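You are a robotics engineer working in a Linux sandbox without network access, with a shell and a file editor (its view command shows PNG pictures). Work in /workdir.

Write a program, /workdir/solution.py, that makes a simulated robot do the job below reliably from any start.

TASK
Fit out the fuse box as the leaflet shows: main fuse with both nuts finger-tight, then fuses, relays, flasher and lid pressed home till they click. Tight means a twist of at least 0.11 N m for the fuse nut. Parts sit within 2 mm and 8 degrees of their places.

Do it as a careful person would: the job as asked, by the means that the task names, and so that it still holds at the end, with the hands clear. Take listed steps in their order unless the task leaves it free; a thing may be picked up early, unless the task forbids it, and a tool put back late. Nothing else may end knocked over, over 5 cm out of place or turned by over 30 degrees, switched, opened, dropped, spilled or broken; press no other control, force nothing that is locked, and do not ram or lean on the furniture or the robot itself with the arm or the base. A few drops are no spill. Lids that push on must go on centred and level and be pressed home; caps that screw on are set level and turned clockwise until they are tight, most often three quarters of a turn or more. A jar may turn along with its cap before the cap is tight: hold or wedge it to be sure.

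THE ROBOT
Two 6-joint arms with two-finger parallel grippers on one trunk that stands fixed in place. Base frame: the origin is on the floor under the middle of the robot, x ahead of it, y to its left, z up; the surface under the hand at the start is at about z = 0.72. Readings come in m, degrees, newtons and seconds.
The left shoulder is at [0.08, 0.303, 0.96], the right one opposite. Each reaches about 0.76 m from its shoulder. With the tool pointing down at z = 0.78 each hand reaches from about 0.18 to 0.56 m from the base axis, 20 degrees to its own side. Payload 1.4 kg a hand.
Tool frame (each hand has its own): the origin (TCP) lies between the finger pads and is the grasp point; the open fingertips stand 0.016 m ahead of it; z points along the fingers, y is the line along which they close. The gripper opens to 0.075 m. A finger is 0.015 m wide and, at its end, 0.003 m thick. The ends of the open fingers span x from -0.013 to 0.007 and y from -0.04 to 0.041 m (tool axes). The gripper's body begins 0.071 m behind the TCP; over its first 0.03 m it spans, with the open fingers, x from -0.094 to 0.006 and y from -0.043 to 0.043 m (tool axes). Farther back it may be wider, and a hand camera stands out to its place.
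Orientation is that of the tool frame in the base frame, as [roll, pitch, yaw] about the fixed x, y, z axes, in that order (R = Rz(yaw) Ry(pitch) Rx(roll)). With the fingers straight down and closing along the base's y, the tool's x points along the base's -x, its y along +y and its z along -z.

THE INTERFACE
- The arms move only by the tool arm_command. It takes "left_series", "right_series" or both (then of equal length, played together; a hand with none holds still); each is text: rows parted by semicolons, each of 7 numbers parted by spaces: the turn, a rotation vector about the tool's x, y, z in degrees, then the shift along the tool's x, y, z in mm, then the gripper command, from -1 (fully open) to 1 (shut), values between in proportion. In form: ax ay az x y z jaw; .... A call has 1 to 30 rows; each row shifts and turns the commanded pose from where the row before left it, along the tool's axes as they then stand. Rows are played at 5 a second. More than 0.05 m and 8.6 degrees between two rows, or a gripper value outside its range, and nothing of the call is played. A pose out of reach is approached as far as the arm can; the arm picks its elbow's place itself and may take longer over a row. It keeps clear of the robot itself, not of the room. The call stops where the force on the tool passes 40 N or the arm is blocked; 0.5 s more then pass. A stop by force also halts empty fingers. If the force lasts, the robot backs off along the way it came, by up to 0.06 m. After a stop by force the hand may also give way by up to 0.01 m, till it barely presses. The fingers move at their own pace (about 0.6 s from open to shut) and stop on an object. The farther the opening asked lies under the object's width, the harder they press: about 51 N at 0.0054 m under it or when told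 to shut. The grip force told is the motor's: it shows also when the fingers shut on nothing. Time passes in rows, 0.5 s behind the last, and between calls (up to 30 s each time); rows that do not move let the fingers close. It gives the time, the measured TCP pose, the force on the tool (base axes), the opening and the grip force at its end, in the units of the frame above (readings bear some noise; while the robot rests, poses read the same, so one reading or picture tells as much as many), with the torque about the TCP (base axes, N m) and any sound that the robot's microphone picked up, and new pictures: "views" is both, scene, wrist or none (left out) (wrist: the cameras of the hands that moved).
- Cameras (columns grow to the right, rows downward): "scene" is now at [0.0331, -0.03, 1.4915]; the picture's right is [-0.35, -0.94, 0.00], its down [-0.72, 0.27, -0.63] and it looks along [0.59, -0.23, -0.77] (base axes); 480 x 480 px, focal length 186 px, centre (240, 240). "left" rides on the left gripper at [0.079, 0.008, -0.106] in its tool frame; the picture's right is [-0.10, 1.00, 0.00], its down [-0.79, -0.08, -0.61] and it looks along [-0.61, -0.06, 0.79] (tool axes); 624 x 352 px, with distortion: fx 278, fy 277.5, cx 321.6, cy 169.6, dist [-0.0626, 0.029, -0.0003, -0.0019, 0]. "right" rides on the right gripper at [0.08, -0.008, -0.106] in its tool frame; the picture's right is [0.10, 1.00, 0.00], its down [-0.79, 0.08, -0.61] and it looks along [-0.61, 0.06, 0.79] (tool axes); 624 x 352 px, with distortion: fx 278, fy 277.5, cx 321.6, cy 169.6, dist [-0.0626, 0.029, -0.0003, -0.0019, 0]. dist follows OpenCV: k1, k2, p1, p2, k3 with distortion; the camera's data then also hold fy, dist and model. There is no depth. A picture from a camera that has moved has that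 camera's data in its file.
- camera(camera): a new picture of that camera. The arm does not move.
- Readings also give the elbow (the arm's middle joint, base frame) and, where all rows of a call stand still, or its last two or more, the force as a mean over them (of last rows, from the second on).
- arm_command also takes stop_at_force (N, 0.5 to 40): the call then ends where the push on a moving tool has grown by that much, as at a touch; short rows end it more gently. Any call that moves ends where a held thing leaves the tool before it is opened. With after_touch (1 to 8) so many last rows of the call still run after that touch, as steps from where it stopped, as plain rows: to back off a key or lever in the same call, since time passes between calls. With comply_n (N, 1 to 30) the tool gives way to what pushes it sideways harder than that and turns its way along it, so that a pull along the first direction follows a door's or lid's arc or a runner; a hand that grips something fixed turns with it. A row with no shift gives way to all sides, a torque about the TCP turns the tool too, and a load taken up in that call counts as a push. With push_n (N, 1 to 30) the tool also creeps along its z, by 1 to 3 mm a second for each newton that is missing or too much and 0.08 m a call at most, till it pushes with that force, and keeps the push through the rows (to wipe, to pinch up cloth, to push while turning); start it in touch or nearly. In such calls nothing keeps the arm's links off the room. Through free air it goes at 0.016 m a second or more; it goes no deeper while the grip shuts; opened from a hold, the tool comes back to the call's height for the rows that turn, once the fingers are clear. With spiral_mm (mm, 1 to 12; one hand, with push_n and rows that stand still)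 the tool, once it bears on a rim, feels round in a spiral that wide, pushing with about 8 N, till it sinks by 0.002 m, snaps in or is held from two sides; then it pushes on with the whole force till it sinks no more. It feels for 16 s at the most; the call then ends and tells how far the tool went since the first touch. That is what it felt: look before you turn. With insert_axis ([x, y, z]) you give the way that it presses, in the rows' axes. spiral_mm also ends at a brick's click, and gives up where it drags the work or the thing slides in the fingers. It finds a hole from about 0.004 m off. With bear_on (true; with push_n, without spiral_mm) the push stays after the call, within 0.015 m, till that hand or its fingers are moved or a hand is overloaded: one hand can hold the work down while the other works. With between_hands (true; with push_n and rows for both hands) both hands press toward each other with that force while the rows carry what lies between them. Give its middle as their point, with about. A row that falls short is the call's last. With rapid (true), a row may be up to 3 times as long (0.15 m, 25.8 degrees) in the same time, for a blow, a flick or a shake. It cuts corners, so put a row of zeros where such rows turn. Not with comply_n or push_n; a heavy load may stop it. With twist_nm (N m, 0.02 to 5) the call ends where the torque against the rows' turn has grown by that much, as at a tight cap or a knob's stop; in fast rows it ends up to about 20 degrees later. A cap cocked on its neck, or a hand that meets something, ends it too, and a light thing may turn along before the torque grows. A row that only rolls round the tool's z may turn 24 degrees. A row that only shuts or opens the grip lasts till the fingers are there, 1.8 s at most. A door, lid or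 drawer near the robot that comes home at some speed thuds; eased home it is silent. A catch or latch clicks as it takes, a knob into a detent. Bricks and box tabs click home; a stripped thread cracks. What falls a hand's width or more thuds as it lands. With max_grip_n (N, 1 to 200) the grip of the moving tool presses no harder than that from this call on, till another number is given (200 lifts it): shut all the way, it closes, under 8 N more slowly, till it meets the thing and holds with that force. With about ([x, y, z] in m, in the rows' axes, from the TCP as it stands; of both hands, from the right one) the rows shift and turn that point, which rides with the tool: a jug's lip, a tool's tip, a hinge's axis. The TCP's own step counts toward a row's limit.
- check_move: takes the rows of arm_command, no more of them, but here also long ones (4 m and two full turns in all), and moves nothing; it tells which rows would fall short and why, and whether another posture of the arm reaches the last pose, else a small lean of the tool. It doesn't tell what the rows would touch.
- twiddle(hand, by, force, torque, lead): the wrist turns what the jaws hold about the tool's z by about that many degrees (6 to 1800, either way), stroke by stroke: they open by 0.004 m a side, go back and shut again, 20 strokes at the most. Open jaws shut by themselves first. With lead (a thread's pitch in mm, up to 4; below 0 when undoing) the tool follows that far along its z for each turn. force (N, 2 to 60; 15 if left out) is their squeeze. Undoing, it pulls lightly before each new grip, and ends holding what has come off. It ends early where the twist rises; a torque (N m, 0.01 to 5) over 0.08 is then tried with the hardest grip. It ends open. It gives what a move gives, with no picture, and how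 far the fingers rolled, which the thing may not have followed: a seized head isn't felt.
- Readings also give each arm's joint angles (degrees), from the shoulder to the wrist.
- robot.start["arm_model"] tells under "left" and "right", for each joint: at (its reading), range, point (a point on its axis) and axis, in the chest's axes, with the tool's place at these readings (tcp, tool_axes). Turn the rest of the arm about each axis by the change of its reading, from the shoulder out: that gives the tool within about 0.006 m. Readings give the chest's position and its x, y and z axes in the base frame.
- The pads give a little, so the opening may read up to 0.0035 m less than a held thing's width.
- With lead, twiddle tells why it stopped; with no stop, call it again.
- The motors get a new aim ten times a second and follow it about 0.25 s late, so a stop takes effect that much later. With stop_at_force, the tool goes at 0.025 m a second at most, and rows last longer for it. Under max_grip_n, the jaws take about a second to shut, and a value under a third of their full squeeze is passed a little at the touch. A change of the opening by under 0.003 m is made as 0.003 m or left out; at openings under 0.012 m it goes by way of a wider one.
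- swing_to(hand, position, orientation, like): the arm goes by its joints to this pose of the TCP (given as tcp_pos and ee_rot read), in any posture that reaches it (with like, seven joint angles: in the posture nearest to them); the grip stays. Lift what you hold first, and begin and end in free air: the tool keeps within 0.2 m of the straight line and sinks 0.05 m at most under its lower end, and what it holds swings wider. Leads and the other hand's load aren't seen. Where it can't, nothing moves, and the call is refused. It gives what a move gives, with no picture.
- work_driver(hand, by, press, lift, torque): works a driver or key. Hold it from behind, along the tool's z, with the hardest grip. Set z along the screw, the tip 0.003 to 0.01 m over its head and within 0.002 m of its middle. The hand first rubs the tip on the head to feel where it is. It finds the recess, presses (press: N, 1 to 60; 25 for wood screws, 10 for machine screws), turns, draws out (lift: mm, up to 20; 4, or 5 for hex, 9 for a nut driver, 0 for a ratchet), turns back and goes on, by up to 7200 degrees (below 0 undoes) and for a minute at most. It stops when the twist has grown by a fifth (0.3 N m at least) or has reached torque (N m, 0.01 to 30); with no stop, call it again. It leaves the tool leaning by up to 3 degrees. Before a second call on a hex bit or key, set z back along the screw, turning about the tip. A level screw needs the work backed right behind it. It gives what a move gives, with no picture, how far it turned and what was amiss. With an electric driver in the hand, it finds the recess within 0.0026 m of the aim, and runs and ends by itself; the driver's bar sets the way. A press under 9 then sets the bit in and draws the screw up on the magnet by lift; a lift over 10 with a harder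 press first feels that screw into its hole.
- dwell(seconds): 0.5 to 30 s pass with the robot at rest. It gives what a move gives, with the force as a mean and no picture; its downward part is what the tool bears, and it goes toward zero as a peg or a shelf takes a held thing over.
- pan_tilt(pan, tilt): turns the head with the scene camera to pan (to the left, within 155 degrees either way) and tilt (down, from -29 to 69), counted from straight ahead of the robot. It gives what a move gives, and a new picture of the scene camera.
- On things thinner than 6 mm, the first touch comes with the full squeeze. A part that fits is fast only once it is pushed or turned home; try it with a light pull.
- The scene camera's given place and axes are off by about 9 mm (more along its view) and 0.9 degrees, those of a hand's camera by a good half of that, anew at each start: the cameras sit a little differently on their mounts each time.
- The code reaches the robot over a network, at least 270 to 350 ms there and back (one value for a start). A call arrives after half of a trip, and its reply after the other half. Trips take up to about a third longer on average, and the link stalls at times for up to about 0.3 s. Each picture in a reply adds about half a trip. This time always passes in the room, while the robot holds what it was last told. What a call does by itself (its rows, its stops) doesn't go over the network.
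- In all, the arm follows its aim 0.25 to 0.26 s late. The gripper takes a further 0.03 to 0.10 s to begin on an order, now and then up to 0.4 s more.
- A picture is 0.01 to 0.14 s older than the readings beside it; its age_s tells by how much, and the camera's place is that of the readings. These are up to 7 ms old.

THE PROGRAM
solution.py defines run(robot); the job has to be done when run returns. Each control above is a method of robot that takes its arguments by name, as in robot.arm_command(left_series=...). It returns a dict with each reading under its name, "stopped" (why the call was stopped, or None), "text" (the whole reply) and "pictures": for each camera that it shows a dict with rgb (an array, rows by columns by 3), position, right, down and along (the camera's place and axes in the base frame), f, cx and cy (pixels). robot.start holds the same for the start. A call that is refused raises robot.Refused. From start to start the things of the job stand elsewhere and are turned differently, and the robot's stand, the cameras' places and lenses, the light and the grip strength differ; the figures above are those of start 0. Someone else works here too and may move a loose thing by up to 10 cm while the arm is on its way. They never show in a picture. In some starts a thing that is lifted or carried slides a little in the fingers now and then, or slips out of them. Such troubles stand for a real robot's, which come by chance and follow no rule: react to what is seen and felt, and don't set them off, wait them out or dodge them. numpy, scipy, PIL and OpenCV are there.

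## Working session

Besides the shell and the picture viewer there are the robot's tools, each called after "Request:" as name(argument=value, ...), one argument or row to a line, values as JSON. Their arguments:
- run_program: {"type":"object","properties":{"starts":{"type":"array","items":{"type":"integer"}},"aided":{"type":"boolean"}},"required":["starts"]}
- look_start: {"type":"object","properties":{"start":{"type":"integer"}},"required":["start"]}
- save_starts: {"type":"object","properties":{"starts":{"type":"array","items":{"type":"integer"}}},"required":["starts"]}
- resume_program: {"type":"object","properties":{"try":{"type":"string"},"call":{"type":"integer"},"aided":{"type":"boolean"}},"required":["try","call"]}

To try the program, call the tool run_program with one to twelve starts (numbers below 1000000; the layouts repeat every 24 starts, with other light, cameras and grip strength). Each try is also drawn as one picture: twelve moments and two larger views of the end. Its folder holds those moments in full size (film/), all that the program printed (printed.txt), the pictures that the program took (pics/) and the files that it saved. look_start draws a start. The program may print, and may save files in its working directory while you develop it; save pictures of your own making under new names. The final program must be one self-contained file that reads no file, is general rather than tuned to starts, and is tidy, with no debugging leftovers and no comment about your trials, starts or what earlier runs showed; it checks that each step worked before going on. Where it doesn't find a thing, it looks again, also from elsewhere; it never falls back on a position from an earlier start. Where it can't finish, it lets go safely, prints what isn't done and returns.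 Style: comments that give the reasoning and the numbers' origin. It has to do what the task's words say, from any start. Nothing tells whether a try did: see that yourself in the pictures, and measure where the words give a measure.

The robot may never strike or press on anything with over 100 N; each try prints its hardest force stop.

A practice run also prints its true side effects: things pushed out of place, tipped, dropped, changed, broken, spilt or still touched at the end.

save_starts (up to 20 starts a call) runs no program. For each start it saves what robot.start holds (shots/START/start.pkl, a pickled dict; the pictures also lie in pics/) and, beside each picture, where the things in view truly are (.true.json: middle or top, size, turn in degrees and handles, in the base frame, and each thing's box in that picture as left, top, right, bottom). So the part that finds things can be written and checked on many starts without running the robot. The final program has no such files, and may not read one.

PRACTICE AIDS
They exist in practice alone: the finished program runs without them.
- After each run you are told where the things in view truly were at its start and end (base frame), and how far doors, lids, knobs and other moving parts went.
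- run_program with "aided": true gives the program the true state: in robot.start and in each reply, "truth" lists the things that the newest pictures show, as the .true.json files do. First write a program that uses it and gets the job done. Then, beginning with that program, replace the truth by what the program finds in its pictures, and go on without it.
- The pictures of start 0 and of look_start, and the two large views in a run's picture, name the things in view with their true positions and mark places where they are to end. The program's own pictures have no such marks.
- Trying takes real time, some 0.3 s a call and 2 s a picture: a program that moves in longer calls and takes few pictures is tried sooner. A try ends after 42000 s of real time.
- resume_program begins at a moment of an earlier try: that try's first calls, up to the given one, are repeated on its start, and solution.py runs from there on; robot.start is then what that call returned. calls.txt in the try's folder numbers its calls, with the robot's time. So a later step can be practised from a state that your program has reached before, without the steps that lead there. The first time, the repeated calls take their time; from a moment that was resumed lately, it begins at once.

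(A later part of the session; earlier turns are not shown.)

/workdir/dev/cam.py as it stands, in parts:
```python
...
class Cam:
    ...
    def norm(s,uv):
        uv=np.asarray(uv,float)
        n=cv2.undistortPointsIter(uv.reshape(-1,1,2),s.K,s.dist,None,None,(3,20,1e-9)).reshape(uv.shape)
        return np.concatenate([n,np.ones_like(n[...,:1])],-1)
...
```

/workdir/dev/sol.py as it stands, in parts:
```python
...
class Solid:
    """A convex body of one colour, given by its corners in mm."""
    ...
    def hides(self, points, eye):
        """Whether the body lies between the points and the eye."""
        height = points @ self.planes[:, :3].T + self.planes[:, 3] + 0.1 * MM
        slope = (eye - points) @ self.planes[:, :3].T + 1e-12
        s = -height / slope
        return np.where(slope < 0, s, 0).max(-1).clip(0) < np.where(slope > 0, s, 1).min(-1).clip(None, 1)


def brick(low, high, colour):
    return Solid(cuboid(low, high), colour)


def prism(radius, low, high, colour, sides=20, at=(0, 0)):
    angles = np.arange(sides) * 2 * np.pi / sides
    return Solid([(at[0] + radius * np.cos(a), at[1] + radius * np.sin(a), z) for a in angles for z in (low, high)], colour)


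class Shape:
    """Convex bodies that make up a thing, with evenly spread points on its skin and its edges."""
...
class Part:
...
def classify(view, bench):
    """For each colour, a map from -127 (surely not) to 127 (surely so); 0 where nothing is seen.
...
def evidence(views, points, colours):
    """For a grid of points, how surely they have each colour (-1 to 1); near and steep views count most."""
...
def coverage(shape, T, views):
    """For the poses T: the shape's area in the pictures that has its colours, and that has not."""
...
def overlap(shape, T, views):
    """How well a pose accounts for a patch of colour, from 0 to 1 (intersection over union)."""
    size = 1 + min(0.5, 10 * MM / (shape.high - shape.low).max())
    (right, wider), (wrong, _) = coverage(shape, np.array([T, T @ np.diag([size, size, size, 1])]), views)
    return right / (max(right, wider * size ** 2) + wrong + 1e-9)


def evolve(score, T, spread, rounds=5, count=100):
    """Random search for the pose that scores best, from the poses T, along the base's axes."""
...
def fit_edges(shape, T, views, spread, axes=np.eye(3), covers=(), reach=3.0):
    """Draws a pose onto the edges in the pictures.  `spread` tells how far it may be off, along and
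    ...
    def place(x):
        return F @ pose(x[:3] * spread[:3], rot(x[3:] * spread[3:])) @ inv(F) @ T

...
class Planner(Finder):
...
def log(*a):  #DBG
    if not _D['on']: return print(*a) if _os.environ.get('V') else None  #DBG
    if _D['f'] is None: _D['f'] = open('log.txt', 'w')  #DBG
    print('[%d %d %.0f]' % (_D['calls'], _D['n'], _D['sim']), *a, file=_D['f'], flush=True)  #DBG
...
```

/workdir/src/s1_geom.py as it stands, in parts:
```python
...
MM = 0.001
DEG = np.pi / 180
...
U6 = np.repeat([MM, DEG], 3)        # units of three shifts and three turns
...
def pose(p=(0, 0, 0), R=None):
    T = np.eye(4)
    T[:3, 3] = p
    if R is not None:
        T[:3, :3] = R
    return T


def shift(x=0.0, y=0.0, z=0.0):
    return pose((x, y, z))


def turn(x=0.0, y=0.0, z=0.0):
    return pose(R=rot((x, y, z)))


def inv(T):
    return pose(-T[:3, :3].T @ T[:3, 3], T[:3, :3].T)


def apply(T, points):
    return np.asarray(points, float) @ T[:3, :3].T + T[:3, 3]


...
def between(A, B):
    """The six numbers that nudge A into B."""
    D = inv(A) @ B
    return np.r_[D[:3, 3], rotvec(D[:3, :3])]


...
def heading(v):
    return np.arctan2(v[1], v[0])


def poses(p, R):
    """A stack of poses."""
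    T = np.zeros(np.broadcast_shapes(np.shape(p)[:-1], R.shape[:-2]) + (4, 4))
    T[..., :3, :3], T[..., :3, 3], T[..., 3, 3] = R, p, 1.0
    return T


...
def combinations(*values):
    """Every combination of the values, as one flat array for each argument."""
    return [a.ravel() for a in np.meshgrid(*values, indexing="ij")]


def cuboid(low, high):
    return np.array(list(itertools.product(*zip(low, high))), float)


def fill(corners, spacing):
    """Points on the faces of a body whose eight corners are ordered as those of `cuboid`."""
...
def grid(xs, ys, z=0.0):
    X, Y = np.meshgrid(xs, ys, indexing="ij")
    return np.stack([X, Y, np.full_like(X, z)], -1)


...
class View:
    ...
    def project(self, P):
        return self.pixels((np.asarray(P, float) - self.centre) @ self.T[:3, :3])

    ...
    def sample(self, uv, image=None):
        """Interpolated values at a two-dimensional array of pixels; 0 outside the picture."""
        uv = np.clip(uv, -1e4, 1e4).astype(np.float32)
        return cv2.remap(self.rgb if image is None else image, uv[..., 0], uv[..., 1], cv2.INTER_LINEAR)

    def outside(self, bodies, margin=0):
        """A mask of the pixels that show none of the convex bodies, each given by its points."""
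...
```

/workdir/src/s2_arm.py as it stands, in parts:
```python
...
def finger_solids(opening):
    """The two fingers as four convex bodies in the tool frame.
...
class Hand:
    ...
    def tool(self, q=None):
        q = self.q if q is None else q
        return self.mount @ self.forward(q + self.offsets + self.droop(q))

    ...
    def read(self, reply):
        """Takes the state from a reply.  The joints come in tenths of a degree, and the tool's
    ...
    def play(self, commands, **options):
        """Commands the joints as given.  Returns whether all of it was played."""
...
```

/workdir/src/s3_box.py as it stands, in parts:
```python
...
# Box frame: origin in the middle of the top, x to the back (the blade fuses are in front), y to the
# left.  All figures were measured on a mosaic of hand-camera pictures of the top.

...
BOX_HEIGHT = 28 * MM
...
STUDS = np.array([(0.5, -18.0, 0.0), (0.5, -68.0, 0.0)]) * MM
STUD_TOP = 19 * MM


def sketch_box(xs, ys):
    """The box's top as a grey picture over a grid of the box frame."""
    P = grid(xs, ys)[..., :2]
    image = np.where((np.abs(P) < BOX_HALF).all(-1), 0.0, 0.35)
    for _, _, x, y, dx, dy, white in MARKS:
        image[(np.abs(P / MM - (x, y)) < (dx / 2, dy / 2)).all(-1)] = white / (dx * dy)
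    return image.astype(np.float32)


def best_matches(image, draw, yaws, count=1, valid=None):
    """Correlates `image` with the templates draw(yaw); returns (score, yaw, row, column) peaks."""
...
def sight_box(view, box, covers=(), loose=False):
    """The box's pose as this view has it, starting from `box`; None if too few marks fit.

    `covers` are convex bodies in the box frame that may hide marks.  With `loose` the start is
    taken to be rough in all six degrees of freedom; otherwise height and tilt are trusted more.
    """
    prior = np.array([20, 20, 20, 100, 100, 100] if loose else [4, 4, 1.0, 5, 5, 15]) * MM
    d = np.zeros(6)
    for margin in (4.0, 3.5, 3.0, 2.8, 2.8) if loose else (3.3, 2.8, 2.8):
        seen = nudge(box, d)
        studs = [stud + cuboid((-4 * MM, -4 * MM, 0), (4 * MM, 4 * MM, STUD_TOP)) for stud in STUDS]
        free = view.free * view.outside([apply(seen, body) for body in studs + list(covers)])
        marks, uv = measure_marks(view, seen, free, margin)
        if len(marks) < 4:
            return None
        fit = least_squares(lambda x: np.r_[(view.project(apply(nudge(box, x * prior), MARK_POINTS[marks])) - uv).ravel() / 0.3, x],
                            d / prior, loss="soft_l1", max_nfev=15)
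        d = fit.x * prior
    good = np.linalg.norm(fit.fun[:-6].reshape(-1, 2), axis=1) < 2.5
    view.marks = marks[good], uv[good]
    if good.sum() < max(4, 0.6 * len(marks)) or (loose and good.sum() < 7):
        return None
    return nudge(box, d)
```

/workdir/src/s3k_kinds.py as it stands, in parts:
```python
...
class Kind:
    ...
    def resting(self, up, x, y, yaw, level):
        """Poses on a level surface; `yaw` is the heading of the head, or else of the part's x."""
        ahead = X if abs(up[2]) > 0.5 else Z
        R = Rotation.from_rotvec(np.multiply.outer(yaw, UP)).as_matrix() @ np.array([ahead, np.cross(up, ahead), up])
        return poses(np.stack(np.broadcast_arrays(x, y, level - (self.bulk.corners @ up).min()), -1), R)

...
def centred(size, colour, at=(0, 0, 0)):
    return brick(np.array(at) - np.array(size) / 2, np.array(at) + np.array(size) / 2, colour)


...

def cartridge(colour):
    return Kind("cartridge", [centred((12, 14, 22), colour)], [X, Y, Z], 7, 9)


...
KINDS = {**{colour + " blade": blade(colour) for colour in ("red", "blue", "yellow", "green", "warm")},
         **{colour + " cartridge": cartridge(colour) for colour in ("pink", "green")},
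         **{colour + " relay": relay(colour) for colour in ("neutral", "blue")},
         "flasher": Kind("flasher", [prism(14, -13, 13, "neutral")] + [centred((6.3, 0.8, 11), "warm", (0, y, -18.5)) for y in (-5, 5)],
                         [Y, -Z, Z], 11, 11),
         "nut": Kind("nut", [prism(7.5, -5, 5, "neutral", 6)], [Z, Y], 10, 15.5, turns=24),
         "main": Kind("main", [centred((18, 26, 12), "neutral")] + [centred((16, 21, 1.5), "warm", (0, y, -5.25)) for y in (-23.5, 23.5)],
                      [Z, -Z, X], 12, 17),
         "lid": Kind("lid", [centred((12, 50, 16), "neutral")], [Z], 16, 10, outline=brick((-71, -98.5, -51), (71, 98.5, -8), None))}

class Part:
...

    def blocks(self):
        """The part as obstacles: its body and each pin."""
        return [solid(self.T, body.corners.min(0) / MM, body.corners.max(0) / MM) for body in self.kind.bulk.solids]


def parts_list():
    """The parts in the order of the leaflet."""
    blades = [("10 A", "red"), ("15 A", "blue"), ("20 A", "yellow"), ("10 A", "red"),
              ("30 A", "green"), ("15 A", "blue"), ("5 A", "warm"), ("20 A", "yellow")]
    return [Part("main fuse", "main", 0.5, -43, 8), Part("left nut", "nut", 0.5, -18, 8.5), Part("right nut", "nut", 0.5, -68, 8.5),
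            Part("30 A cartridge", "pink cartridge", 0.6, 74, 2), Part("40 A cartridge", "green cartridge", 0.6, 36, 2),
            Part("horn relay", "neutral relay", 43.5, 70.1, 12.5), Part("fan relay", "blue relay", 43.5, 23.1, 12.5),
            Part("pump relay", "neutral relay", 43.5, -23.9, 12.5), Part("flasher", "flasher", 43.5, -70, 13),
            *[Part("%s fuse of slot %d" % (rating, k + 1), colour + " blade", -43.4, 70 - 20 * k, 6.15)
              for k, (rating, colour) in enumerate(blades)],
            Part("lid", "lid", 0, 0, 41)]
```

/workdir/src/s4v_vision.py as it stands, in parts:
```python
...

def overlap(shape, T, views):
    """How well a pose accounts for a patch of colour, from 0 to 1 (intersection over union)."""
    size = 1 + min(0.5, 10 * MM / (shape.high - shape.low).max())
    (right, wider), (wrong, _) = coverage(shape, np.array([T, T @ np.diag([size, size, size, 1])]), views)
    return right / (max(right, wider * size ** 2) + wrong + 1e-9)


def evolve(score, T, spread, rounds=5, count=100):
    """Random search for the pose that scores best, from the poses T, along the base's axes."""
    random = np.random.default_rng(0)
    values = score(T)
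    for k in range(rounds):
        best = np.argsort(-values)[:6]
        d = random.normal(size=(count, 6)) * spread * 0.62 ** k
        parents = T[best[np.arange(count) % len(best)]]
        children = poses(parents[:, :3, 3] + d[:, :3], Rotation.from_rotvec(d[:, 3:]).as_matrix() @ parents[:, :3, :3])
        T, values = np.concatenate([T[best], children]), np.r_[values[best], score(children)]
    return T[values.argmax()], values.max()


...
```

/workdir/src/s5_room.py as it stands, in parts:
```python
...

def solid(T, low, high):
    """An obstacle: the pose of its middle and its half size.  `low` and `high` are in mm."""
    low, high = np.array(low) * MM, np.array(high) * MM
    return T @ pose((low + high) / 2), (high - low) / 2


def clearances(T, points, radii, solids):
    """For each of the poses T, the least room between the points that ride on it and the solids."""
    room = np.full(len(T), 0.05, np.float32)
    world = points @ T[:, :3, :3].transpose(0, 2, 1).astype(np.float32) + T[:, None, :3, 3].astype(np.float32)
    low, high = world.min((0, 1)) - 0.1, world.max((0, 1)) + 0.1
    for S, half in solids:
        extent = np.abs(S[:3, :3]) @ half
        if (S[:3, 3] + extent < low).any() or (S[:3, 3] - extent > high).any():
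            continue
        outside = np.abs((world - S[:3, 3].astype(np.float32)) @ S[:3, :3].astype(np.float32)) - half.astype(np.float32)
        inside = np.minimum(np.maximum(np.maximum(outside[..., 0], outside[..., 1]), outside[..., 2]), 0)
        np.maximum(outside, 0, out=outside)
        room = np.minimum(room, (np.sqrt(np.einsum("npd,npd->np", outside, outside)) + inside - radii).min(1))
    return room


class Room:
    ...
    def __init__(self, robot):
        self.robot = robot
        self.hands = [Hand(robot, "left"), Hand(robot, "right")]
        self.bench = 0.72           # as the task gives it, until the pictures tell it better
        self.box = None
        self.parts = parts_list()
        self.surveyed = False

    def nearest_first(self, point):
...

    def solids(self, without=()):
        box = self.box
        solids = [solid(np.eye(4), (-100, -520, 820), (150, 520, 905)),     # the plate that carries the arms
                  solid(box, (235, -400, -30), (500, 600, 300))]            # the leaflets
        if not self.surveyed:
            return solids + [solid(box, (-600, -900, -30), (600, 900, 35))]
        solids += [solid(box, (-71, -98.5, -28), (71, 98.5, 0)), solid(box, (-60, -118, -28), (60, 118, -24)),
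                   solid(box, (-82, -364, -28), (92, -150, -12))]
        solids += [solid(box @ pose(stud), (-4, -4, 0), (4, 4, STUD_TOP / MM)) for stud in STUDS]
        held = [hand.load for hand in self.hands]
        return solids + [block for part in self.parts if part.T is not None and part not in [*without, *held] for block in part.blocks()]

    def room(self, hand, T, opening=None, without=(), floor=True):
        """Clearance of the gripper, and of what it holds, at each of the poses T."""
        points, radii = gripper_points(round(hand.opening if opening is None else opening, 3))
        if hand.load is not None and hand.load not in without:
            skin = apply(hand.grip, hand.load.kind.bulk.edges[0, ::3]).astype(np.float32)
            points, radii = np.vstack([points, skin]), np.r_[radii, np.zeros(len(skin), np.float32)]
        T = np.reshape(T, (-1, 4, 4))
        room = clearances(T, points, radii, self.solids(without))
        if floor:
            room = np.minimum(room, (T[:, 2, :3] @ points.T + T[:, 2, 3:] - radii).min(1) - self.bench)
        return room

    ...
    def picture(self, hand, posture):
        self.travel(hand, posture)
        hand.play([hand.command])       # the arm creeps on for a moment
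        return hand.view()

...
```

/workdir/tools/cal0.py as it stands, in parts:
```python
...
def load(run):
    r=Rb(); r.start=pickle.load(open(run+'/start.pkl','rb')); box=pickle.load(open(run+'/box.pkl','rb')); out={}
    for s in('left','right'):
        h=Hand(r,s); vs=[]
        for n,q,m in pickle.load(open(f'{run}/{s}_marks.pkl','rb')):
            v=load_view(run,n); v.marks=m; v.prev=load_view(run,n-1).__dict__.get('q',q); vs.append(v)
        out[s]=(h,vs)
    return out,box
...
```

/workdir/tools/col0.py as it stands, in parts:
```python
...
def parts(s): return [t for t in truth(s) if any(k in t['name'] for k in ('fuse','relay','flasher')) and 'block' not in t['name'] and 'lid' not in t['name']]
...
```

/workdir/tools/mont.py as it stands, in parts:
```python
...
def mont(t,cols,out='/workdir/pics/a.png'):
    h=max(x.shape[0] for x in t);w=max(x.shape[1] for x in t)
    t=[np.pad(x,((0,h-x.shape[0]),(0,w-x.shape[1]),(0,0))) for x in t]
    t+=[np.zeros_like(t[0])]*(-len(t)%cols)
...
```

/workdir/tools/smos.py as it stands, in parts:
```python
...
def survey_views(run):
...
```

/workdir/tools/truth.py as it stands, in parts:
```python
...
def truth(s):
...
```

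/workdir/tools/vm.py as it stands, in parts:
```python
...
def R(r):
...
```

View /workdir/pics/a.png

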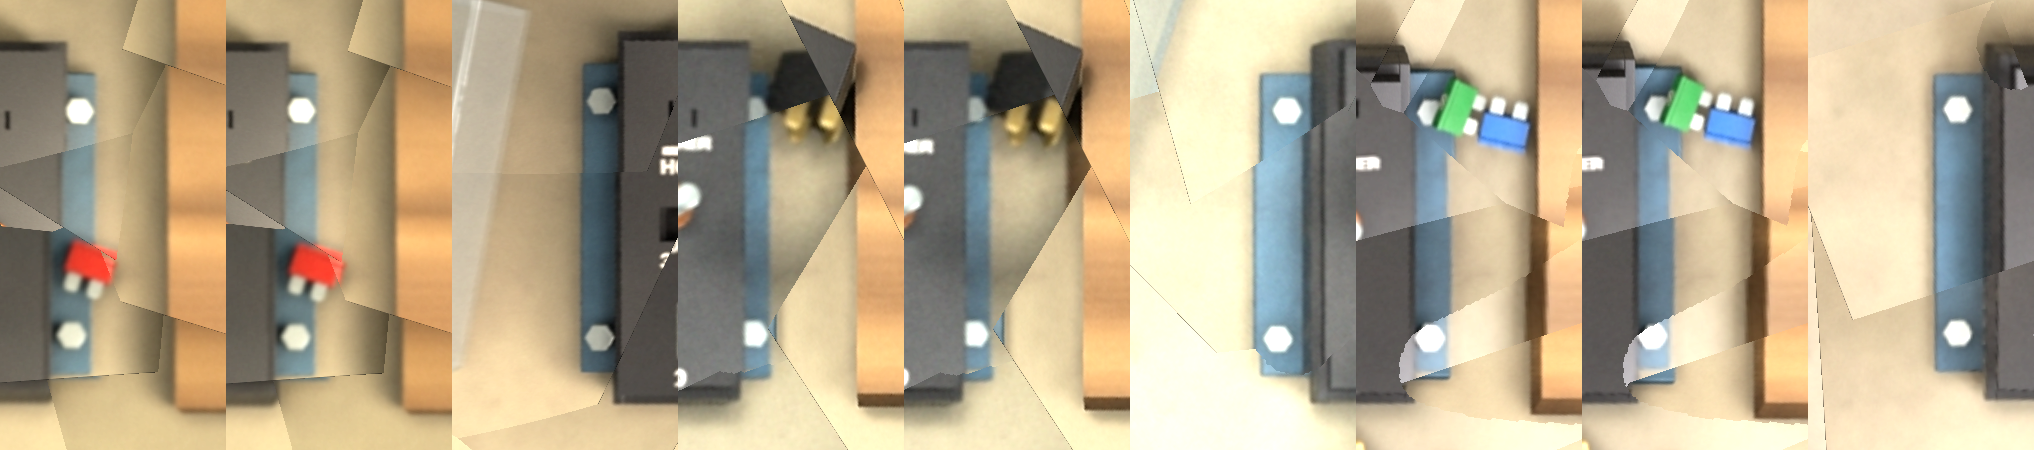

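```bash
cd /workdir; python3 - <<'E'
s=open('src/s3_box.py').read()
s=s.replace('''STUD_TOP = 19 * MM
''','''STUD_TOP = 19 * MM
CASE = brick((-71, -98.5, -28), (71, 98.5, 0), None)
FLANGES = brick((-60, -119, -28), (60, 119, -24), None)
BOLTS = [prism(5.5, -24, -20, None, 8, at) for at in itertools.product((-45, 45), (-110, 110))]
POSTS = [prism(4, 0, STUD_TOP / MM, None, 8, stud[:2] / MM) for stud in STUDS]
# Beside the box: a wooden parts block, and behind it the leaflet, which leans back by 36 degrees.
BLOCK = brick((-84, -104, 0), (84, 104, 16), None)
BLOCK_PLACE = shift(0.005, -0.257, -BOX_HEIGHT)
LEAFLET = brick((0, -210, 0), (60, 210, 330), None)
LEAFLET_LEAN = turn(y=36 * DEG)
''')
s=s.replace('''        studs = [stud + cuboid((-4 * MM, -4 * MM, 0), (4 * MM, 4 * MM, STUD_TOP)) for stud in STUDS]
        free = view.free * view.outside([apply(seen, body) for body in studs + list(covers)])''','''        free = view.free * view.outside([apply(seen, body) for body in [post.corners for post in POSTS] + list(covers)])''')
open('src/s3_box.py','w').write(s)

s=open('src/s5_room.py').read()
a=s.index("def solid(T, low, high)"); b=s.index("def clearances")
s=s[:a]+'''PLATE = brick((-100, -520, 820), (150, 520, 905), None)      # the part of the robot that carries the arms


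def bounds(body, T):
    """A body at the pose T as an obstacle: the pose of its middle and its half size."""
    low, high = body.corners.min(0), body.corners.max(0)
    return T @ pose((low + high) / 2), (high - low) / 2


'''+s[b:]
a=s.index("    def solids(self, without=())"); b=s.index("    def room(self")
s=s[:a]+'''    def furniture(self):
        """The bodies that parts can lie on, with their poses."""
        return [(body, self.box) for body in [CASE, FLANGES] + BOLTS + POSTS] + [(BLOCK, self.block)]

    def solids(self, without=()):
        if self.leaflet is None:        # until the bench is known, keep high and in front
            bodies = [(brick((235, -400, -30), (500, 600, 300), None), self.box), (brick((-600, -900, -30), (600, 900, 35), None), self.box)]
        else:                           # another leaflet stands left of ours
            bodies = self.furniture() + [(LEAFLET, self.leaflet), (LEAFLET, self.leaflet @ shift(0.01, 0.42))]
        held = [hand.load for hand in self.hands]
        bodies += [(body, part.T) for part in self.parts if part.T is not None and part not in [*without, *held] for body in part.kind.bulk.solids]
        return [bounds(body, T) for body, T in bodies + [(PLATE, np.eye(4))]]

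'''+s[b:]
s=s.replace('''        self.box = None
        self.parts = parts_list()
        self.surveyed = False
''','''        self.box = self.block = self.leaflet = None
        self.parts = parts_list()
''')
open('src/s5_room.py','w').write(s)

s=open('src/s3k_kinds.py').read()
a=s.index("    def blocks(self)"); b=s.index("def parts_list")
s=s[:a].rstrip()+"\n\n\n"+s[b:]
s=s.replace('centred((12, 50, 16), "neutral")','centred((12, 50, 16), "dark")')
s=s.replace('[Z, -Z, X], 12, 17)','[Z, -Z, X], 12, 16)').replace('"main", 0.5, -43, 8)','"main", 0.5, -43, 9.3)').replace(', 8.5)',', 9.8)').replace('[Z, Y], 10, 15.5,','[Z, Y], 10, 14.2,')
open('src/s3k_kinds.py','w').write(s)
E
cat > src/s6_find.py <<'E'


# ---------------------------------------------------------------- finding the parts

SEARCH_ORDER = ("lid", "main", "relay", "flasher", "cartridge", "blade", "nut")     # a large part's pins must not pass for a small part


def local_peaks(values, radius, count, least):
    """The rows and columns of the highest local maxima."""
    top = cv2.dilate(values, np.ones((2 * radius + 1,) * 2))
    places = np.argwhere((values == top) & (values > least))
    return places[np.argsort(-values[tuple(places.T)])[:count]]


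class Finder(Room):
    def look(self, hand):
        hand.play([hand.command], views="wrist")
        return hand.view(hand.reply["pictures"][hand.side])

    def fingers(self):
        return [(Solid(corners / MM, None), hand.tool()) for hand in self.hands for corners in finger_solids(hand.opening)]

    def paint(self, view):
        """Works out the colours of a picture.  Known things that share a part's colour count as unseen."""
        def clear_of(*bodies):
            return view.outside([apply(T, fill(cuboid(body.corners.min(0), body.corners.max(0)), 0.05)) for body, T in bodies], 1)

        lid = self.parts[-1]
        view.free = view.free * clear_of((PLATE, np.eye(4)))
        grey = clear_of(*[(body, self.box) for body in [CASE] + BOLTS])
        brown = clear_of((BLOCK, self.box @ BLOCK_PLACE if self.block is None else self.block))
        if self.leaflet is not None:
            view.free = view.free * clear_of((LEAFLET, self.leaflet))
        bench = 1 - view.outside([apply(self.box, fill(cuboid((-0.28, -0.5, -BOX_HEIGHT), (0.19, 0.3, -BOX_HEIGHT)), 0.03))])
        classify(view, bench * view.free * grey * brown > 0)
        view.colours["dark"] *= grey * brown
        if lid.T is not None:
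            grey = grey * clear_of((lid.kind.bulk.solids[1], lid.T))
        view.colours["neutral"] *= grey
        view.colours["warm"] *= brown

    def level(self, points):
        """Height of the furniture's top under the points."""
        height = np.full(np.shape(points)[:-1], self.bench)
        for body, T in (FLANGES, self.box), (CASE, self.box), (BLOCK, self.block):
            S, half = bounds(body, T)
            height[(np.abs(apply(inv(S), points)[..., :2]) < half[:2]).all(-1)] = S[2, 3] + half[2]
        return height

    def showing(self, views, point, size, count=3):
        """The views that show a thing of this size at `point` best."""
        spots = point + cuboid((-size, -size, 0), (size, size, size / 2))
        good = [view for view in views if (point - view.centre) @ view.T[:3, 2] > 0
                and view.sample(view.project(spots)[None], view.free).mean() > 0.7
                and not any(body.hides(apply(inv(T), point[None]), apply(inv(T), view.centre))[0] for body, T in ((CASE, self.box), (BLOCK, self.block)))]
        return sorted(good, key=lambda view: np.sum((view.centre - point) ** 2) / (view.centre - point)[2])[:count]

    def find_furniture(self, views):
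        """The block stands within a few millimetres of its place.  The leaflet's foot is a long white strip."""
        self.block = self.box @ BLOCK_PLACE
        for reach in (6, 3):
            self.block = fit_edges(Shape(BLOCK), self.block, self.showing(views, self.block[:3, 3] + (0, 0, 0.017), 0.08, 4),
                                   np.array([3, 3, 0.1, 0.05, 0.05, 2]) * U6, reach=reach)[0]
        for view in views:
            self.paint(view)
        cell = 2 * MM
        xs, ys = np.arange(0.1, 0.34, cell), np.arange(-0.4, 0.5, cell)
        paper = -evidence(views, apply(self.box, grid(xs, ys, -BOX_HEIGHT)), ["bench"])[0]

        def draw(yaw):
            x, y, _ = np.moveaxis(apply(turn(z=-yaw), grid(np.arange(-30, 31) * cell, np.arange(-125, 126) * cell)), -1, 0)
            return np.where((x > 0) & (np.abs(y) < 0.21), 1, -1).astype(np.float32) * (np.abs(x) < 0.016) * (np.abs(y) < 0.245)

        _, yaw, row, column = best_matches(paper, draw, np.arange(-10, 10.1, 0.5) * DEG)[0]
        self.leaflet = self.box @ shift(xs[row], ys[column], -BOX_HEIGHT) @ turn(z=yaw) @ LEAFLET_LEAN

    def fit_resting(self, kind, up, point, views):
        """The pose near `point` at which a part that lies with `up` upward best explains the views."""
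        x, y, yaw = combinations(point[0] + np.array([-3, 3]) * MM, point[1] + np.array([-3, 3]) * MM, np.arange(0, 360, 15) * DEG)
        T = kind.resting(up, x, y, yaw, self.level(point))
        near = self.level(point + cuboid((-1, -1, 0), (1, 1, 0)) * kind.shape.high.max() * 1.6) - self.bench
        propped = ((near > 1 * MM) & (near < 8 * MM)).any()          # it may lean on a flange
        T = evolve(lambda T: np.subtract(*coverage(kind.shape, T, views)), T, np.array([2, 2, 0, 0, 0, 8]) * U6)[0]
        if propped:
            T = evolve(lambda T: np.subtract(*coverage(kind.shape, T, views)), T[None], np.array([1.5, 1.5, 3, 10, 10, 5]) * U6, 7)[0]
        return self.sharpen(kind, T, views, np.array([2, 2, 2, 8, 8, 8] if propped else [2, 2, 0.5, 0.3, 0.3, 8]))

    def sharpen(self, kind, T, views, spread):
        """Draws the pose onto the edges; returns how well it then fits, and the pose."""
        sharp, contrast = fit_edges(kind.bulk, T, views, spread * U6)
        before, after = overlap(kind.shape, T, views), overlap(kind.shape, sharp, views)
        return (after, sharp) if after > before - 0.12 else (before, T)

    def find_lid(self, views):
        """The lid is a haze over the bench with a black handle in the middle."""
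        kind, cell = KINDS["lid"], 3 * MM
        xs, ys = np.arange(-0.35, 0.3, cell), np.arange(-0.1, 0.62, cell)
        rise = kind.resting(Z, 0, 0, 0.0, -BOX_HEIGHT)[2, 3]
        planes = np.dstack([-evidence(views, apply(self.box, grid(xs, ys, rise - 0.02)), ["bench"])[0],
                            evidence(views, apply(self.box, grid(xs, ys, rise + 0.004)), ["dark"])[0].clip(0)])
        planes[:, ys < 0.12] = 0

        def draw(yaw):
            P = np.abs(apply(turn(z=-yaw), grid(*[np.arange(-48, 49) * cell] * 2))[..., :2])
            haze, rim, handle, around = ((P < half).all(-1) for half in ((0.071, 0.098), (0.086, 0.113), (0.006, 0.025), (0.018, 0.037)))
            return np.dstack([0.06 * (2.0 * haze - rim), 1.5 * handle - 0.5 * around]).astype(np.float32)

        options = []
        for _, yaw, row, column in best_matches(planes, draw, np.arange(0, 180, 3) * DEG, 2):
            T = self.box @ shift(xs[row], ys[column], rise) @ turn(z=yaw)
            seen = self.showing(views, T[:3, 3], 0.03, 4)
            if seen:
                T = fit_edges(kind.bulk, T, seen, np.array([4, 4, 0.5, 0.1, 0.1, 3]) * U6, reach=6)[0]
                options.append(self.sharpen(kind, T, seen, np.array([2, 2, 0.5, 0.1, 0.1, 1])))
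        return options

    def candidates(self, kind, views, points, plane, count, ups):
        """Scores and poses of the likeliest parts of a kind; `plane` is the evidence of its colour at `points`."""
        width = np.prod(kind.half) ** (1 / 3) / np.linalg.norm(points[1, 0] - points[0, 0])
        blobs = cv2.GaussianBlur(plane.clip(0), (0, 0), 0.6 * width) - cv2.GaussianBlur(plane.clip(0), (0, 0), 1.5 * width)
        options = []
        for row, column in local_peaks(blobs, int(1.5 * width), count, 0.08):
            seen = self.showing(views, points[row, column], kind.half.max())
            if seen and not self.occupied(points[row, column]):
                options += [self.fit_resting(kind, up, points[row, column], seen) for up in ups]
        return options

    def occupied(self, point):
        return any(np.all(np.abs(apply(inv(S), point)) < half + 3 * MM) for part in self.parts if part.T is not None
                   for body in part.kind.bulk.solids for S, half in [bounds(body, part.T)])

    def detect(self, views, any_face=False):
        """Places those parts that are missing and that the views show."""
        for view in views:
            self.paint(view)
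        ground = apply(self.box, grid(np.arange(-0.36, 0.32, 2 * MM), np.arange(-0.56, 0.46, 2 * MM)))
        ground[..., 2] = self.level(ground)
        for name in SEARCH_ORDER:
            kinds = list(dict.fromkeys(part.kind for part in self.parts if part.T is None and part.kind.name == name))
            if name == "lid":
                options = [(*option, kind) for kind in kinds for option in self.find_lid(views)]
            elif kinds:
                points = ground + (0, 0, 1.3 * (kinds[0].body.corners @ kinds[0].ups[0]).max())
                planes = evidence(views, points, [kind.colour for kind in kinds])
                options = [(*option, kind) for kind, plane in zip(kinds, planes)
                           for option in self.candidates(kind, views, points, plane, 9 if kind.colour == "neutral" else 5,
                                                         kind.ups if any_face else kind.ups[:1])]
            else:
                continue
            for score, T, kind in sorted(options, key=lambda option: -option[0]):
                part = next((part for part in self.parts if part.T is None and part.kind is kind), None)
                log('cand', kind.colour, name, '%.2f' % score, apply(inv(self.box), T[:3, 3]) / MM, part is not None and not self.occupied(T[:3, 3]))  #DBG
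                if part is not None and score > 0.3 and not self.occupied(T[:3, 3]):
                    part.T, part.score = T, score
            if name == "lid" and kinds:
                for view in views:
                    self.paint(view)

    def box_in(self, view):
        """The box's pose as a picture has it."""
        covers = [(part.kind, part.T) for part in self.parts if part.fitted]
        if view.hand.load is not None:
            covers.append((view.hand.load.kind, view.tool @ view.hand.grip))
        box = sight_box(view, self.box, [apply(inv(self.box) @ T, body.corners) for kind, T in covers for body in kind.shape.solids])
        if box is None: log('no box')  #DBG
        return self.box if box is None else box
E
cat > tools/tfind.py <<'E'
import sys;sys.path[:0]=['/workdir/tools','/workdir/dev']
from smos import *
from truth import truth
import time
def finder(s):
    run=R(s if 'start' in s else '017_start'+s); V,box,H=survey_views(run)
    class Rb: start=pickle.load(open(run+'/start.pkl','rb'))
    r=Planner(Rb); r.hands=[H['left'],H['right']]; r.box=box
    for v in V: v.free=v.free.copy()
    return r,V
if __name__=='__main__':
  t=[]
  for s in sys.argv[1:]:
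    r,V=finder(s); t0=time.time(); r.find_furniture(V); t1=time.time(); r.detect(V); t2=time.time()
    print('##',s,'%.1f %.1f'%(t1-t0,t2-t1),'block',between(r.box@BLOCK_PLACE,r.block)[[0,1,5]]/U6[[0,1,5]],'leaf',apply(inv(r.box),r.leaflet[:3,3])[:2]/MM,'%.1f'%(heading((inv(r.box)@r.leaflet)[:3,0])/DEG))
    T=truth(int(s.split('start')[-1])); o=[]
    for p in r.parts:
        if p.T is None: o.append('MISSING '+p.name); t.append(np.zeros((88,88,3),np.uint8)); continue
        c=apply(p.T,(p.kind.bulk.low+p.kind.bulk.high)/2); th=min(T,key=lambda t:np.linalg.norm(t['centre']-c)); d=np.linalg.norm(th['centre']-c)/MM
        if p.score<.6 or 5<d<25: o.append('%s %.2f %s %.0f;'%(p.name,p.score,th['name'] if d<25 else '',d))
        v=r.showing(V,p.T[:3,3],.01)[0]; size=2.2*278*(p.kind.bulk.high-p.kind.bulk.low).max()/np.linalg.norm(v.centre-c)*(.6 if p.kind.name in('lid','main') else 1)
        t.append(cv2.resize(draw(v,[(p.kind.bulk,p.T)],c,size,176/size),(88,88),interpolation=cv2.INTER_AREA))
    print(*o)
    pickle.dump((r.block,r.leaflet,[p.T for p in r.parts]),open('/workdir/dev/found%s.pkl'%s,'wb'))
  mont(t,18)
E
tools/build; V=1 OMP_NUM_THREADS=1 python3 tools/tfind.py 3
```

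```text
cand dark lid 0.02 [-351.56  528.72   22.81] True
cand dark lid 0.00 [-344.95  593.52   27.06] True
cand neutral main 0.80 [-234.05  290.05  -21.95] True
cand neutral main 0.52 [134.41  10.48 -18.75] False
cand neutral main 0.44 [-166.86  -34.15  -21.11] False
cand neutral main 0.42 [-343.21  153.93  -22.31] False
cand neutral main 0.42 [-342.51  163.87  -22.37] False
cand neutral main 0.41 [-342.59  214.28  -22.52] False
cand neutral main 0.39 [-102.11 -373.53  -22.52] False
cand neutral main 0.16 [-139.73   53.05  -23.21] False
cand neutral main 0.14 [-212.08  -44.79  -22.56] False
cand neutral relay 0.93 [129.44   9.24 -18.06] True
cand blue relay 0.74 [129.1   78.27 -17.62] True
cand neutral relay 0.73 [-345.18 -568.38  -14.15] True
cand neutral relay 0.72 [-103.54 -375.36  -12.47] False
cand neutral relay 0.65 [-346.38  258.84  -11.55] False
cand neutral relay 0.51 [-339.46  217.31  -14.39] False
cand neutral relay 0.43 [-163.03  -38.78  -13.01] False
cand neutral relay 0.26 [-221.24  278.86  -15.25] False
cand blue relay 0.15 [-172.39 -190.58  -14.85] False
cand neutral relay 0.13 [-227.51  -37.78  -15.2 ] False
cand neutral flasher 0.76 [-101.62 -373.54  -14.33] True
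cand neutral flasher 0.67 [-345.22  259.53  -15.42] False
cand neutral flasher 0.58 [-173.99  -33.21  -14.64] False
cand neutral flasher 0.54 [-345.69  213.64  -14.07] False
cand neutral flasher 0.30 [-224.5   291.14  -15.63] False
cand neutral flasher 0.15 [-210.96  -43.62  -14.29] False
cand pink cartridge 0.98 [  52.07 -389.14  -23.4 ] True
cand green cartridge 0.97 [ 201.6 -360.3  -23. ] True
cand green cartridge 0.58 [-109.75 -105.15  -23.13] False
cand green blade 0.93 [-110.35 -107.86  -26.13] True
cand warm blade 0.92 [147.93 -63.15 -26.56] True
cand red blade 0.90 [ 149.56 -176.29  -25.93] True
cand blue blade 0.85 [-163.41 -203.97  -25.88] True
cand red blade 0.84 [ -17.76 -116.52  -18.9 ] True
cand blue blade 0.73 [ 167.22 -272.03  -25.91] True
cand yellow blade 0.72 [-175.42 -274.19  -25.22] True
cand yellow blade 0.69 [ 148.11 -117.29  -26.68] True
cand blue blade 0.52 [146.64  81.91 -25.27] False
cand warm blade 0.40 [ -90.71 -391.93  -26.06] False
cand warm blade 0.28 [  0.02 -15.02   2.23] False
cand neutral nut 0.99 [-218.35  -46.66  -23.31] True
cand neutral nut 0.90 [-136.34   50.48  -23.94] True
cand neutral nut 0.65 [-340.18  156.1   -23.46] False
cand neutral nut 0.61 [-339.7   197.34  -23.42] False
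cand neutral nut 0.57 [-173.    -37.64  -22.55] False
## 3 1.3 5.3 block [0. 0. 0.] leaf [198.  -4.] -0.5
fan relay 0.74 fan relay 6; MISSING lid
```

```bash
cd /workdir; python3 - <<'E'
s=open('src/s4v_vision.py').read()
a=s.index("def overlap"); b=s.index("def evolve")
s=s[:a]+'''def overlap(shape, T, views):
    """How well a pose accounts for a patch of colour, from 0 to 1: the colour fills it and ends at it."""
    size = 1 + min(0.5, 10 * MM / (shape.high - shape.low).max())
    (right, wider), (wrong, _) = coverage(shape, np.array([T, T @ np.diag([size, size, size, 1])]), views)
    beyond = (wider * size ** 2 - right) / (right * (size ** 2 - 1) + 1e-9)
    return right / (right + wrong + 1e-9) * (1 - 0.9 * np.clip(beyond, 0, 1))


'''+s[b:]
open('src/s4v_vision.py','w').write(s)
s=open('src/s6_find.py').read()
s=s.replace("[2, 2, 0.5, 0.3, 0.3, 8]","[2, 2, 0.1, 0.1, 0.1, 8]").replace("np.arange(-0.36, 0.32, 2 * MM)","np.arange(-0.32, 0.32, 2 * MM)")
open('src/s6_find.py','w').write(s)
E
tools/build; cat > /tmp/c.py <<'E'
import sys;sys.path[:0]=['/workdir/tools','/workdir/dev']
from tfind import *
t=[]
for s in ('3','10','18'):
    r,V=finder(s); r.find_furniture(V)
    print(len(r.showing(V, r.block[:3, 3] + (0, 0, 0.017), 0.08, 4)), between(r.box@BLOCK_PLACE,r.block)/U6)
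    for v in V: r.paint(v)
    xs, ys = np.arange(-0.35, 0.3, .002), np.arange(-0.56, 0.62, .002)
    for z,cs in((0,['bench','dark']),(.027,['dark'])):
        for e in evidence(V,apply(r.box,grid(xs,ys,z)),cs): t.append(np.dstack([((e[::-1,::-1]+1)*127).astype(np.uint8)]*3))
mont(t,3)
E
OMP_NUM_THREADS=1 python3 /tmp/c.py
```

```text
0 [0. 0. 0. 0. 0. 0.]
0 [0. 0. 0. 0. 0. 0.]
1 [ 4.84  2.58 -0.03  0.02  0.01  0.21]
```

View /workdir/pics/a.png

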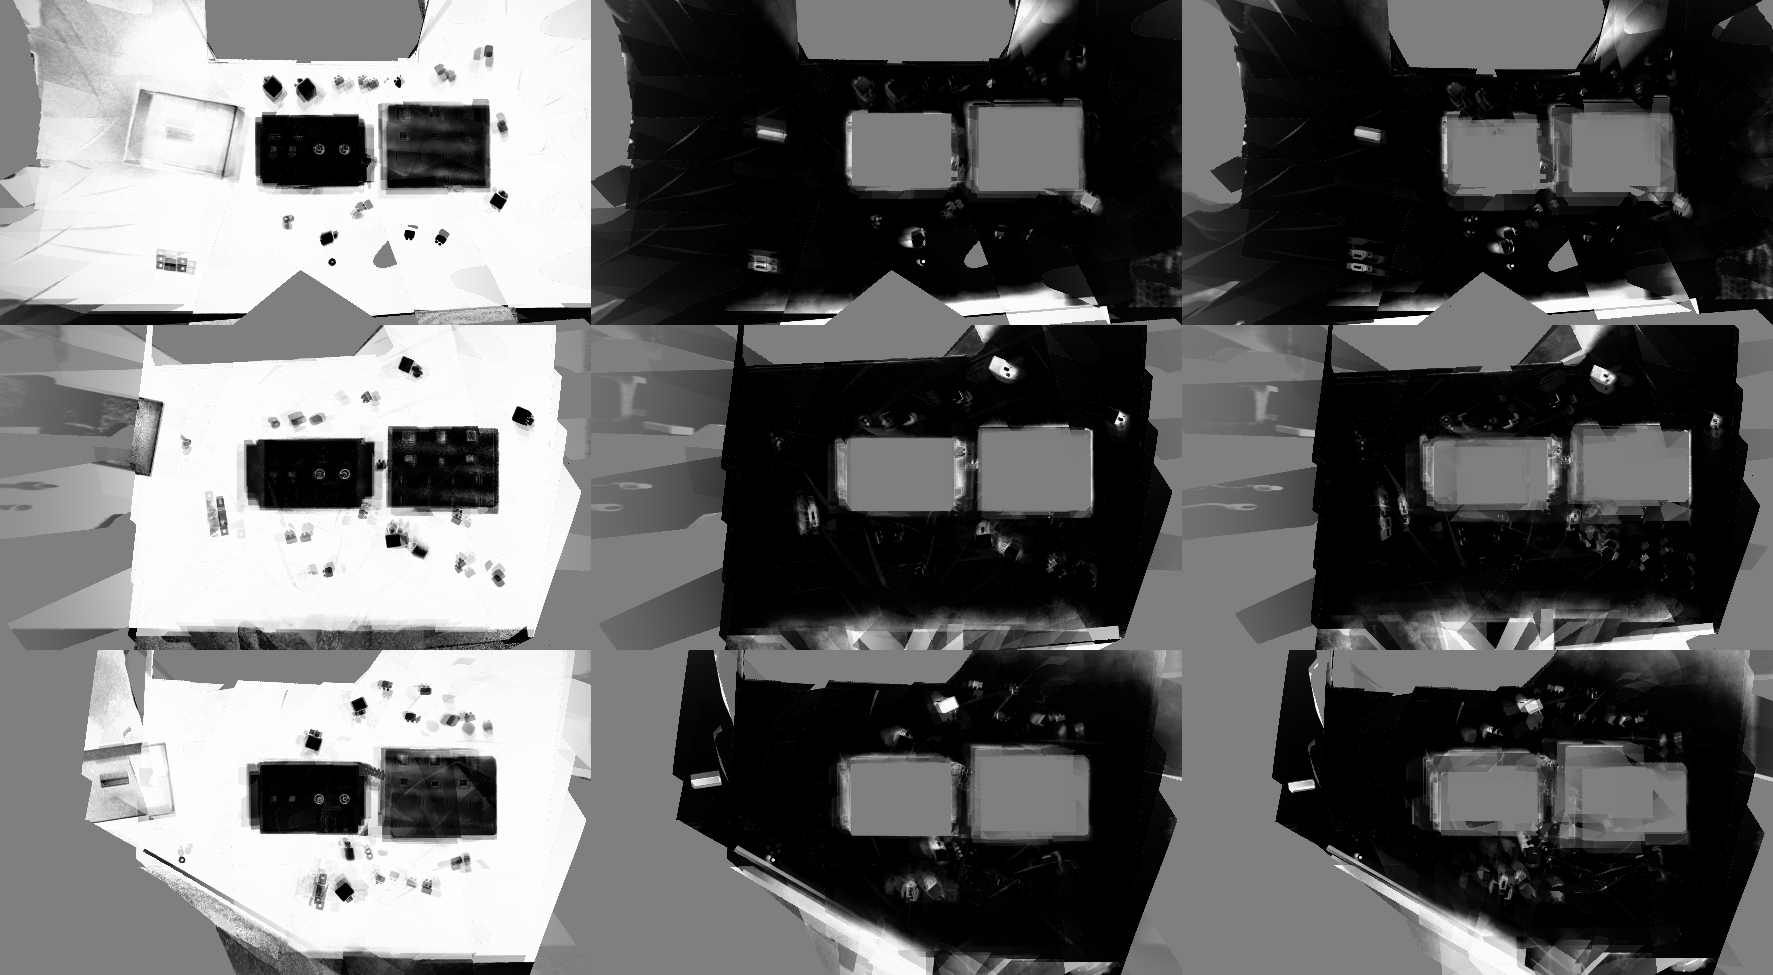

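```bash
cd /workdir; python3 - <<'E'
s=open('src/s6_find.py').read()
a=s.index("    def find_lid"); b=s.index("    def candidates")
s=s[:a]+s[b:]
s=s.replace("(0, 0, 0.017), 0.08, 4)","(0, 0, 0.017), 0.02, 6)")
a=s.index('            if name == "lid":\n                options'); b=s.index("            for score, T, kind in sorted")
s=s[:a]+'''            if not kinds:
                continue
            points = ground + (0, 0, kinds[0].resting(kinds[0].ups[0], 0, 0, 0.0, 0)[2, 3] + 1 * MM)
            planes = evidence(views, points, [kind.colour for kind in kinds])
            options = [(*option, kind) for kind, plane in zip(kinds, planes)
                       for option in self.candidates(kind, views, points, plane, 9 if kind.colour in ("neutral", "dark") else 5,
                                                     kind.ups if any_face else kind.ups[:1])]
'''+s[b:]
s=s.replace('if name == "lid" and kinds:','if name == "lid":').replace("np.arange(-0.56, 0.46, 2 * MM)","np.arange(-0.56, 0.56, 2 * MM)")
s=s.replace("sharp, contrast = fit_edges(kind.bulk, T, views, spread * U6)","sharp, contrast = fit_edges(kind.bulk, T, views, spread * U6, reach=6 if kind.name == \"lid\" else 3)")
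open('src/s6_find.py','w').write(s)
E
tools/build; OMP_NUM_THREADS=1 python3 tools/tfind.py 2 3 7 9 10 11 14 16 18 19 20 23
```

```text
Traceback (most recent call last):
  File "/workdir/tools/tfind.py", line 14, in <module>
    r,V=finder(s); t0=time.time(); r.find_furniture(V); t1=time.time(); r.detect(V); t2=time.time()
        ~~~~~~^^^
  File "/workdir/tools/tfind.py", line 6, in finder
    run=R(s if 'start' in s else '017_start'+s); V,box,H=survey_views(run)
                                                         ~~~~~~~~~~~~^^^^^
  File "/workdir/tools/smos.py", line 6, in survey_views
    out,cal=pickle.load(open(run+'/survey.pkl','rb'));box,cal=pickle.load(open(run+'/cal2.pkl','rb'))
                        ~~~~^^^^^^^^^^^^^^^^^^^^^^^^
FileNotFoundError: [Errno 2] No such file or directory: '/workdir/runs/017_start2/survey.pkl'
```

```bash
cd /workdir; tail -5 runs/017_start2/printed.txt | cut -c1-200; OMP_NUM_THREADS=1 python3 tools/tfind.py 3 7 9 10 11 14 16 18 19 20 23
```

```text
    hand.follow(self.route(hand, goal))
    ~~~~~~~~~~~^^^^^^^^^^^^^^^^^^^^^^^^
  File "solution.py", line 398, in follow
    raise Trouble("the %s arm was stopped: %s" % (self.side, self.reply["stopped"]))
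<run_path>.Trouble: the left arm was stopped: None
## 3 1.3 4.7 block [4.83 2.76 0.09] leaf [198.  -4.] -0.5
flasher 0.58 flasher unit 2;
## 7 1.3 5.1 block [-7.22 -4.43 -2.78] leaf [242. -46.] 0.5Traceback (most recent call last):
  File "/workdir/tools/tfind.py", line 21, in <module>
    v=r.showing(V,p.T[:3,3],.01)[0]; size=2.2*278*(p.kind.bulk.high-p.kind.bulk.low).max()/np.linalg.norm(v.centre-c)*(.6 if p.kind.name in('lid','main') else 1)
      ~~~~~~~~~~~~~~~~~~~~~~~~~~^^^
IndexError: list index out of range
```

```bash
cd /workdir; sed -i 's/v=r.showing(V,p.T\[:3,3\],.01)\[0\];/v=(r.showing(V,p.T[:3,3],.01) or V)[0];/' tools/tfind.py; OMP_NUM_THREADS=1 python3 tools/tfind.py 3 7 9 10 11 14 16 18 19 20 23
```

```text
## 3 1.3 4.9 block [4.83 2.76 0.09] leaf [198.  -4.] -0.5
flasher 0.58 flasher unit 2;
## 7 1.2 5.3 block [-7.22 -4.43 -2.78] leaf [242. -46.] 0.5
fan relay 0.40 fan relay 2; pump relay 0.53 horn relay 2; flasher 0.56  179; lid 0.37  206;
## 9 1.5 5.5 block [ 6.32  2.07 -0.2 ] leaf [246. -38.] -0.5
fan relay 0.76 fan relay 6; pump relay 0.66 horn relay 5; flasher 0.52 flasher unit 5; 15 A fuse of slot 6 0.50 fifteen amp fuse 2;
## 10 1.4 6.0 block [ 5.84 10.09 -0.26] leaf [246.  92.] 3.0
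flasher 0.64 horn relay 12; MISSING 30 A fuse of slot 5 MISSING 15 A fuse of slot 6 5 A fuse of slot 7 0.44  97;
## 11 1.4 5.3 block [6.25 1.94 0.33] leaf [234.  66.] 4.0
fan relay 0.82 fan relay 7; pump relay 0.80 horn relay 5; flasher 0.47 flasher unit 1; 30 A fuse of slot 5 0.75 thirty amp fuse 5;
## 14 1.3 5.5 block [ 6.89  2.47 -0.09] leaf [244. -58.] -4.5
main fuse 0.57 main fuse 2; pump relay 0.58 horn relay 1; flasher 0.53 flasher unit 5; MISSING 10 A fuse of slot 4
## 16 1.2 5.2 block [-0.62  6.7  -0.96] leaf [260.  38.] -0.5
fan relay 0.60 fan relay 2; 10 A fuse of slot 4 0.51 ten amp fuse 11; 30 A fuse of slot 5 0.67 thirty amp fuse 7; 15 A fuse of slot 6 0.48 fifteen amp fuse 2; 5 A fuse of slot 7 0.69 five amp fuse 8; 20 A fuse of slot 8 0.52 twenty amp fuse 3;
## 18 1.2 4.7 block [ 5.16  1.04 -0.43] leaf [250.  96.] -2.5
fan relay 0.38 fan relay 3; pump relay 0.58 horn relay 4; flasher 0.54  229; 15 A fuse of slot 6 0.60 fifteen amp fuse 3; 5 A fuse of slot 7 0.35  121; 20 A fuse of slot 8 0.51 twenty amp fuse 3;
## 19 1.2 4.9 block [ 4.85  2.55 -0.04] leaf [182.  90.] 2.0

## 20 1.3 5.4 block [ 5.57  3.68 -0.01] leaf [238. -30.] -1.5
pump relay 0.63 flasher unit 14;
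## 23 1.3 5.9 block [-3.01  4.13 -0.14] leaf [234. -10.] 2.0
10 A fuse of slot 4 0.34 ten amp fuse 5; 15 A fuse of slot 6 0.39 fifteen amp fuse 2;
```

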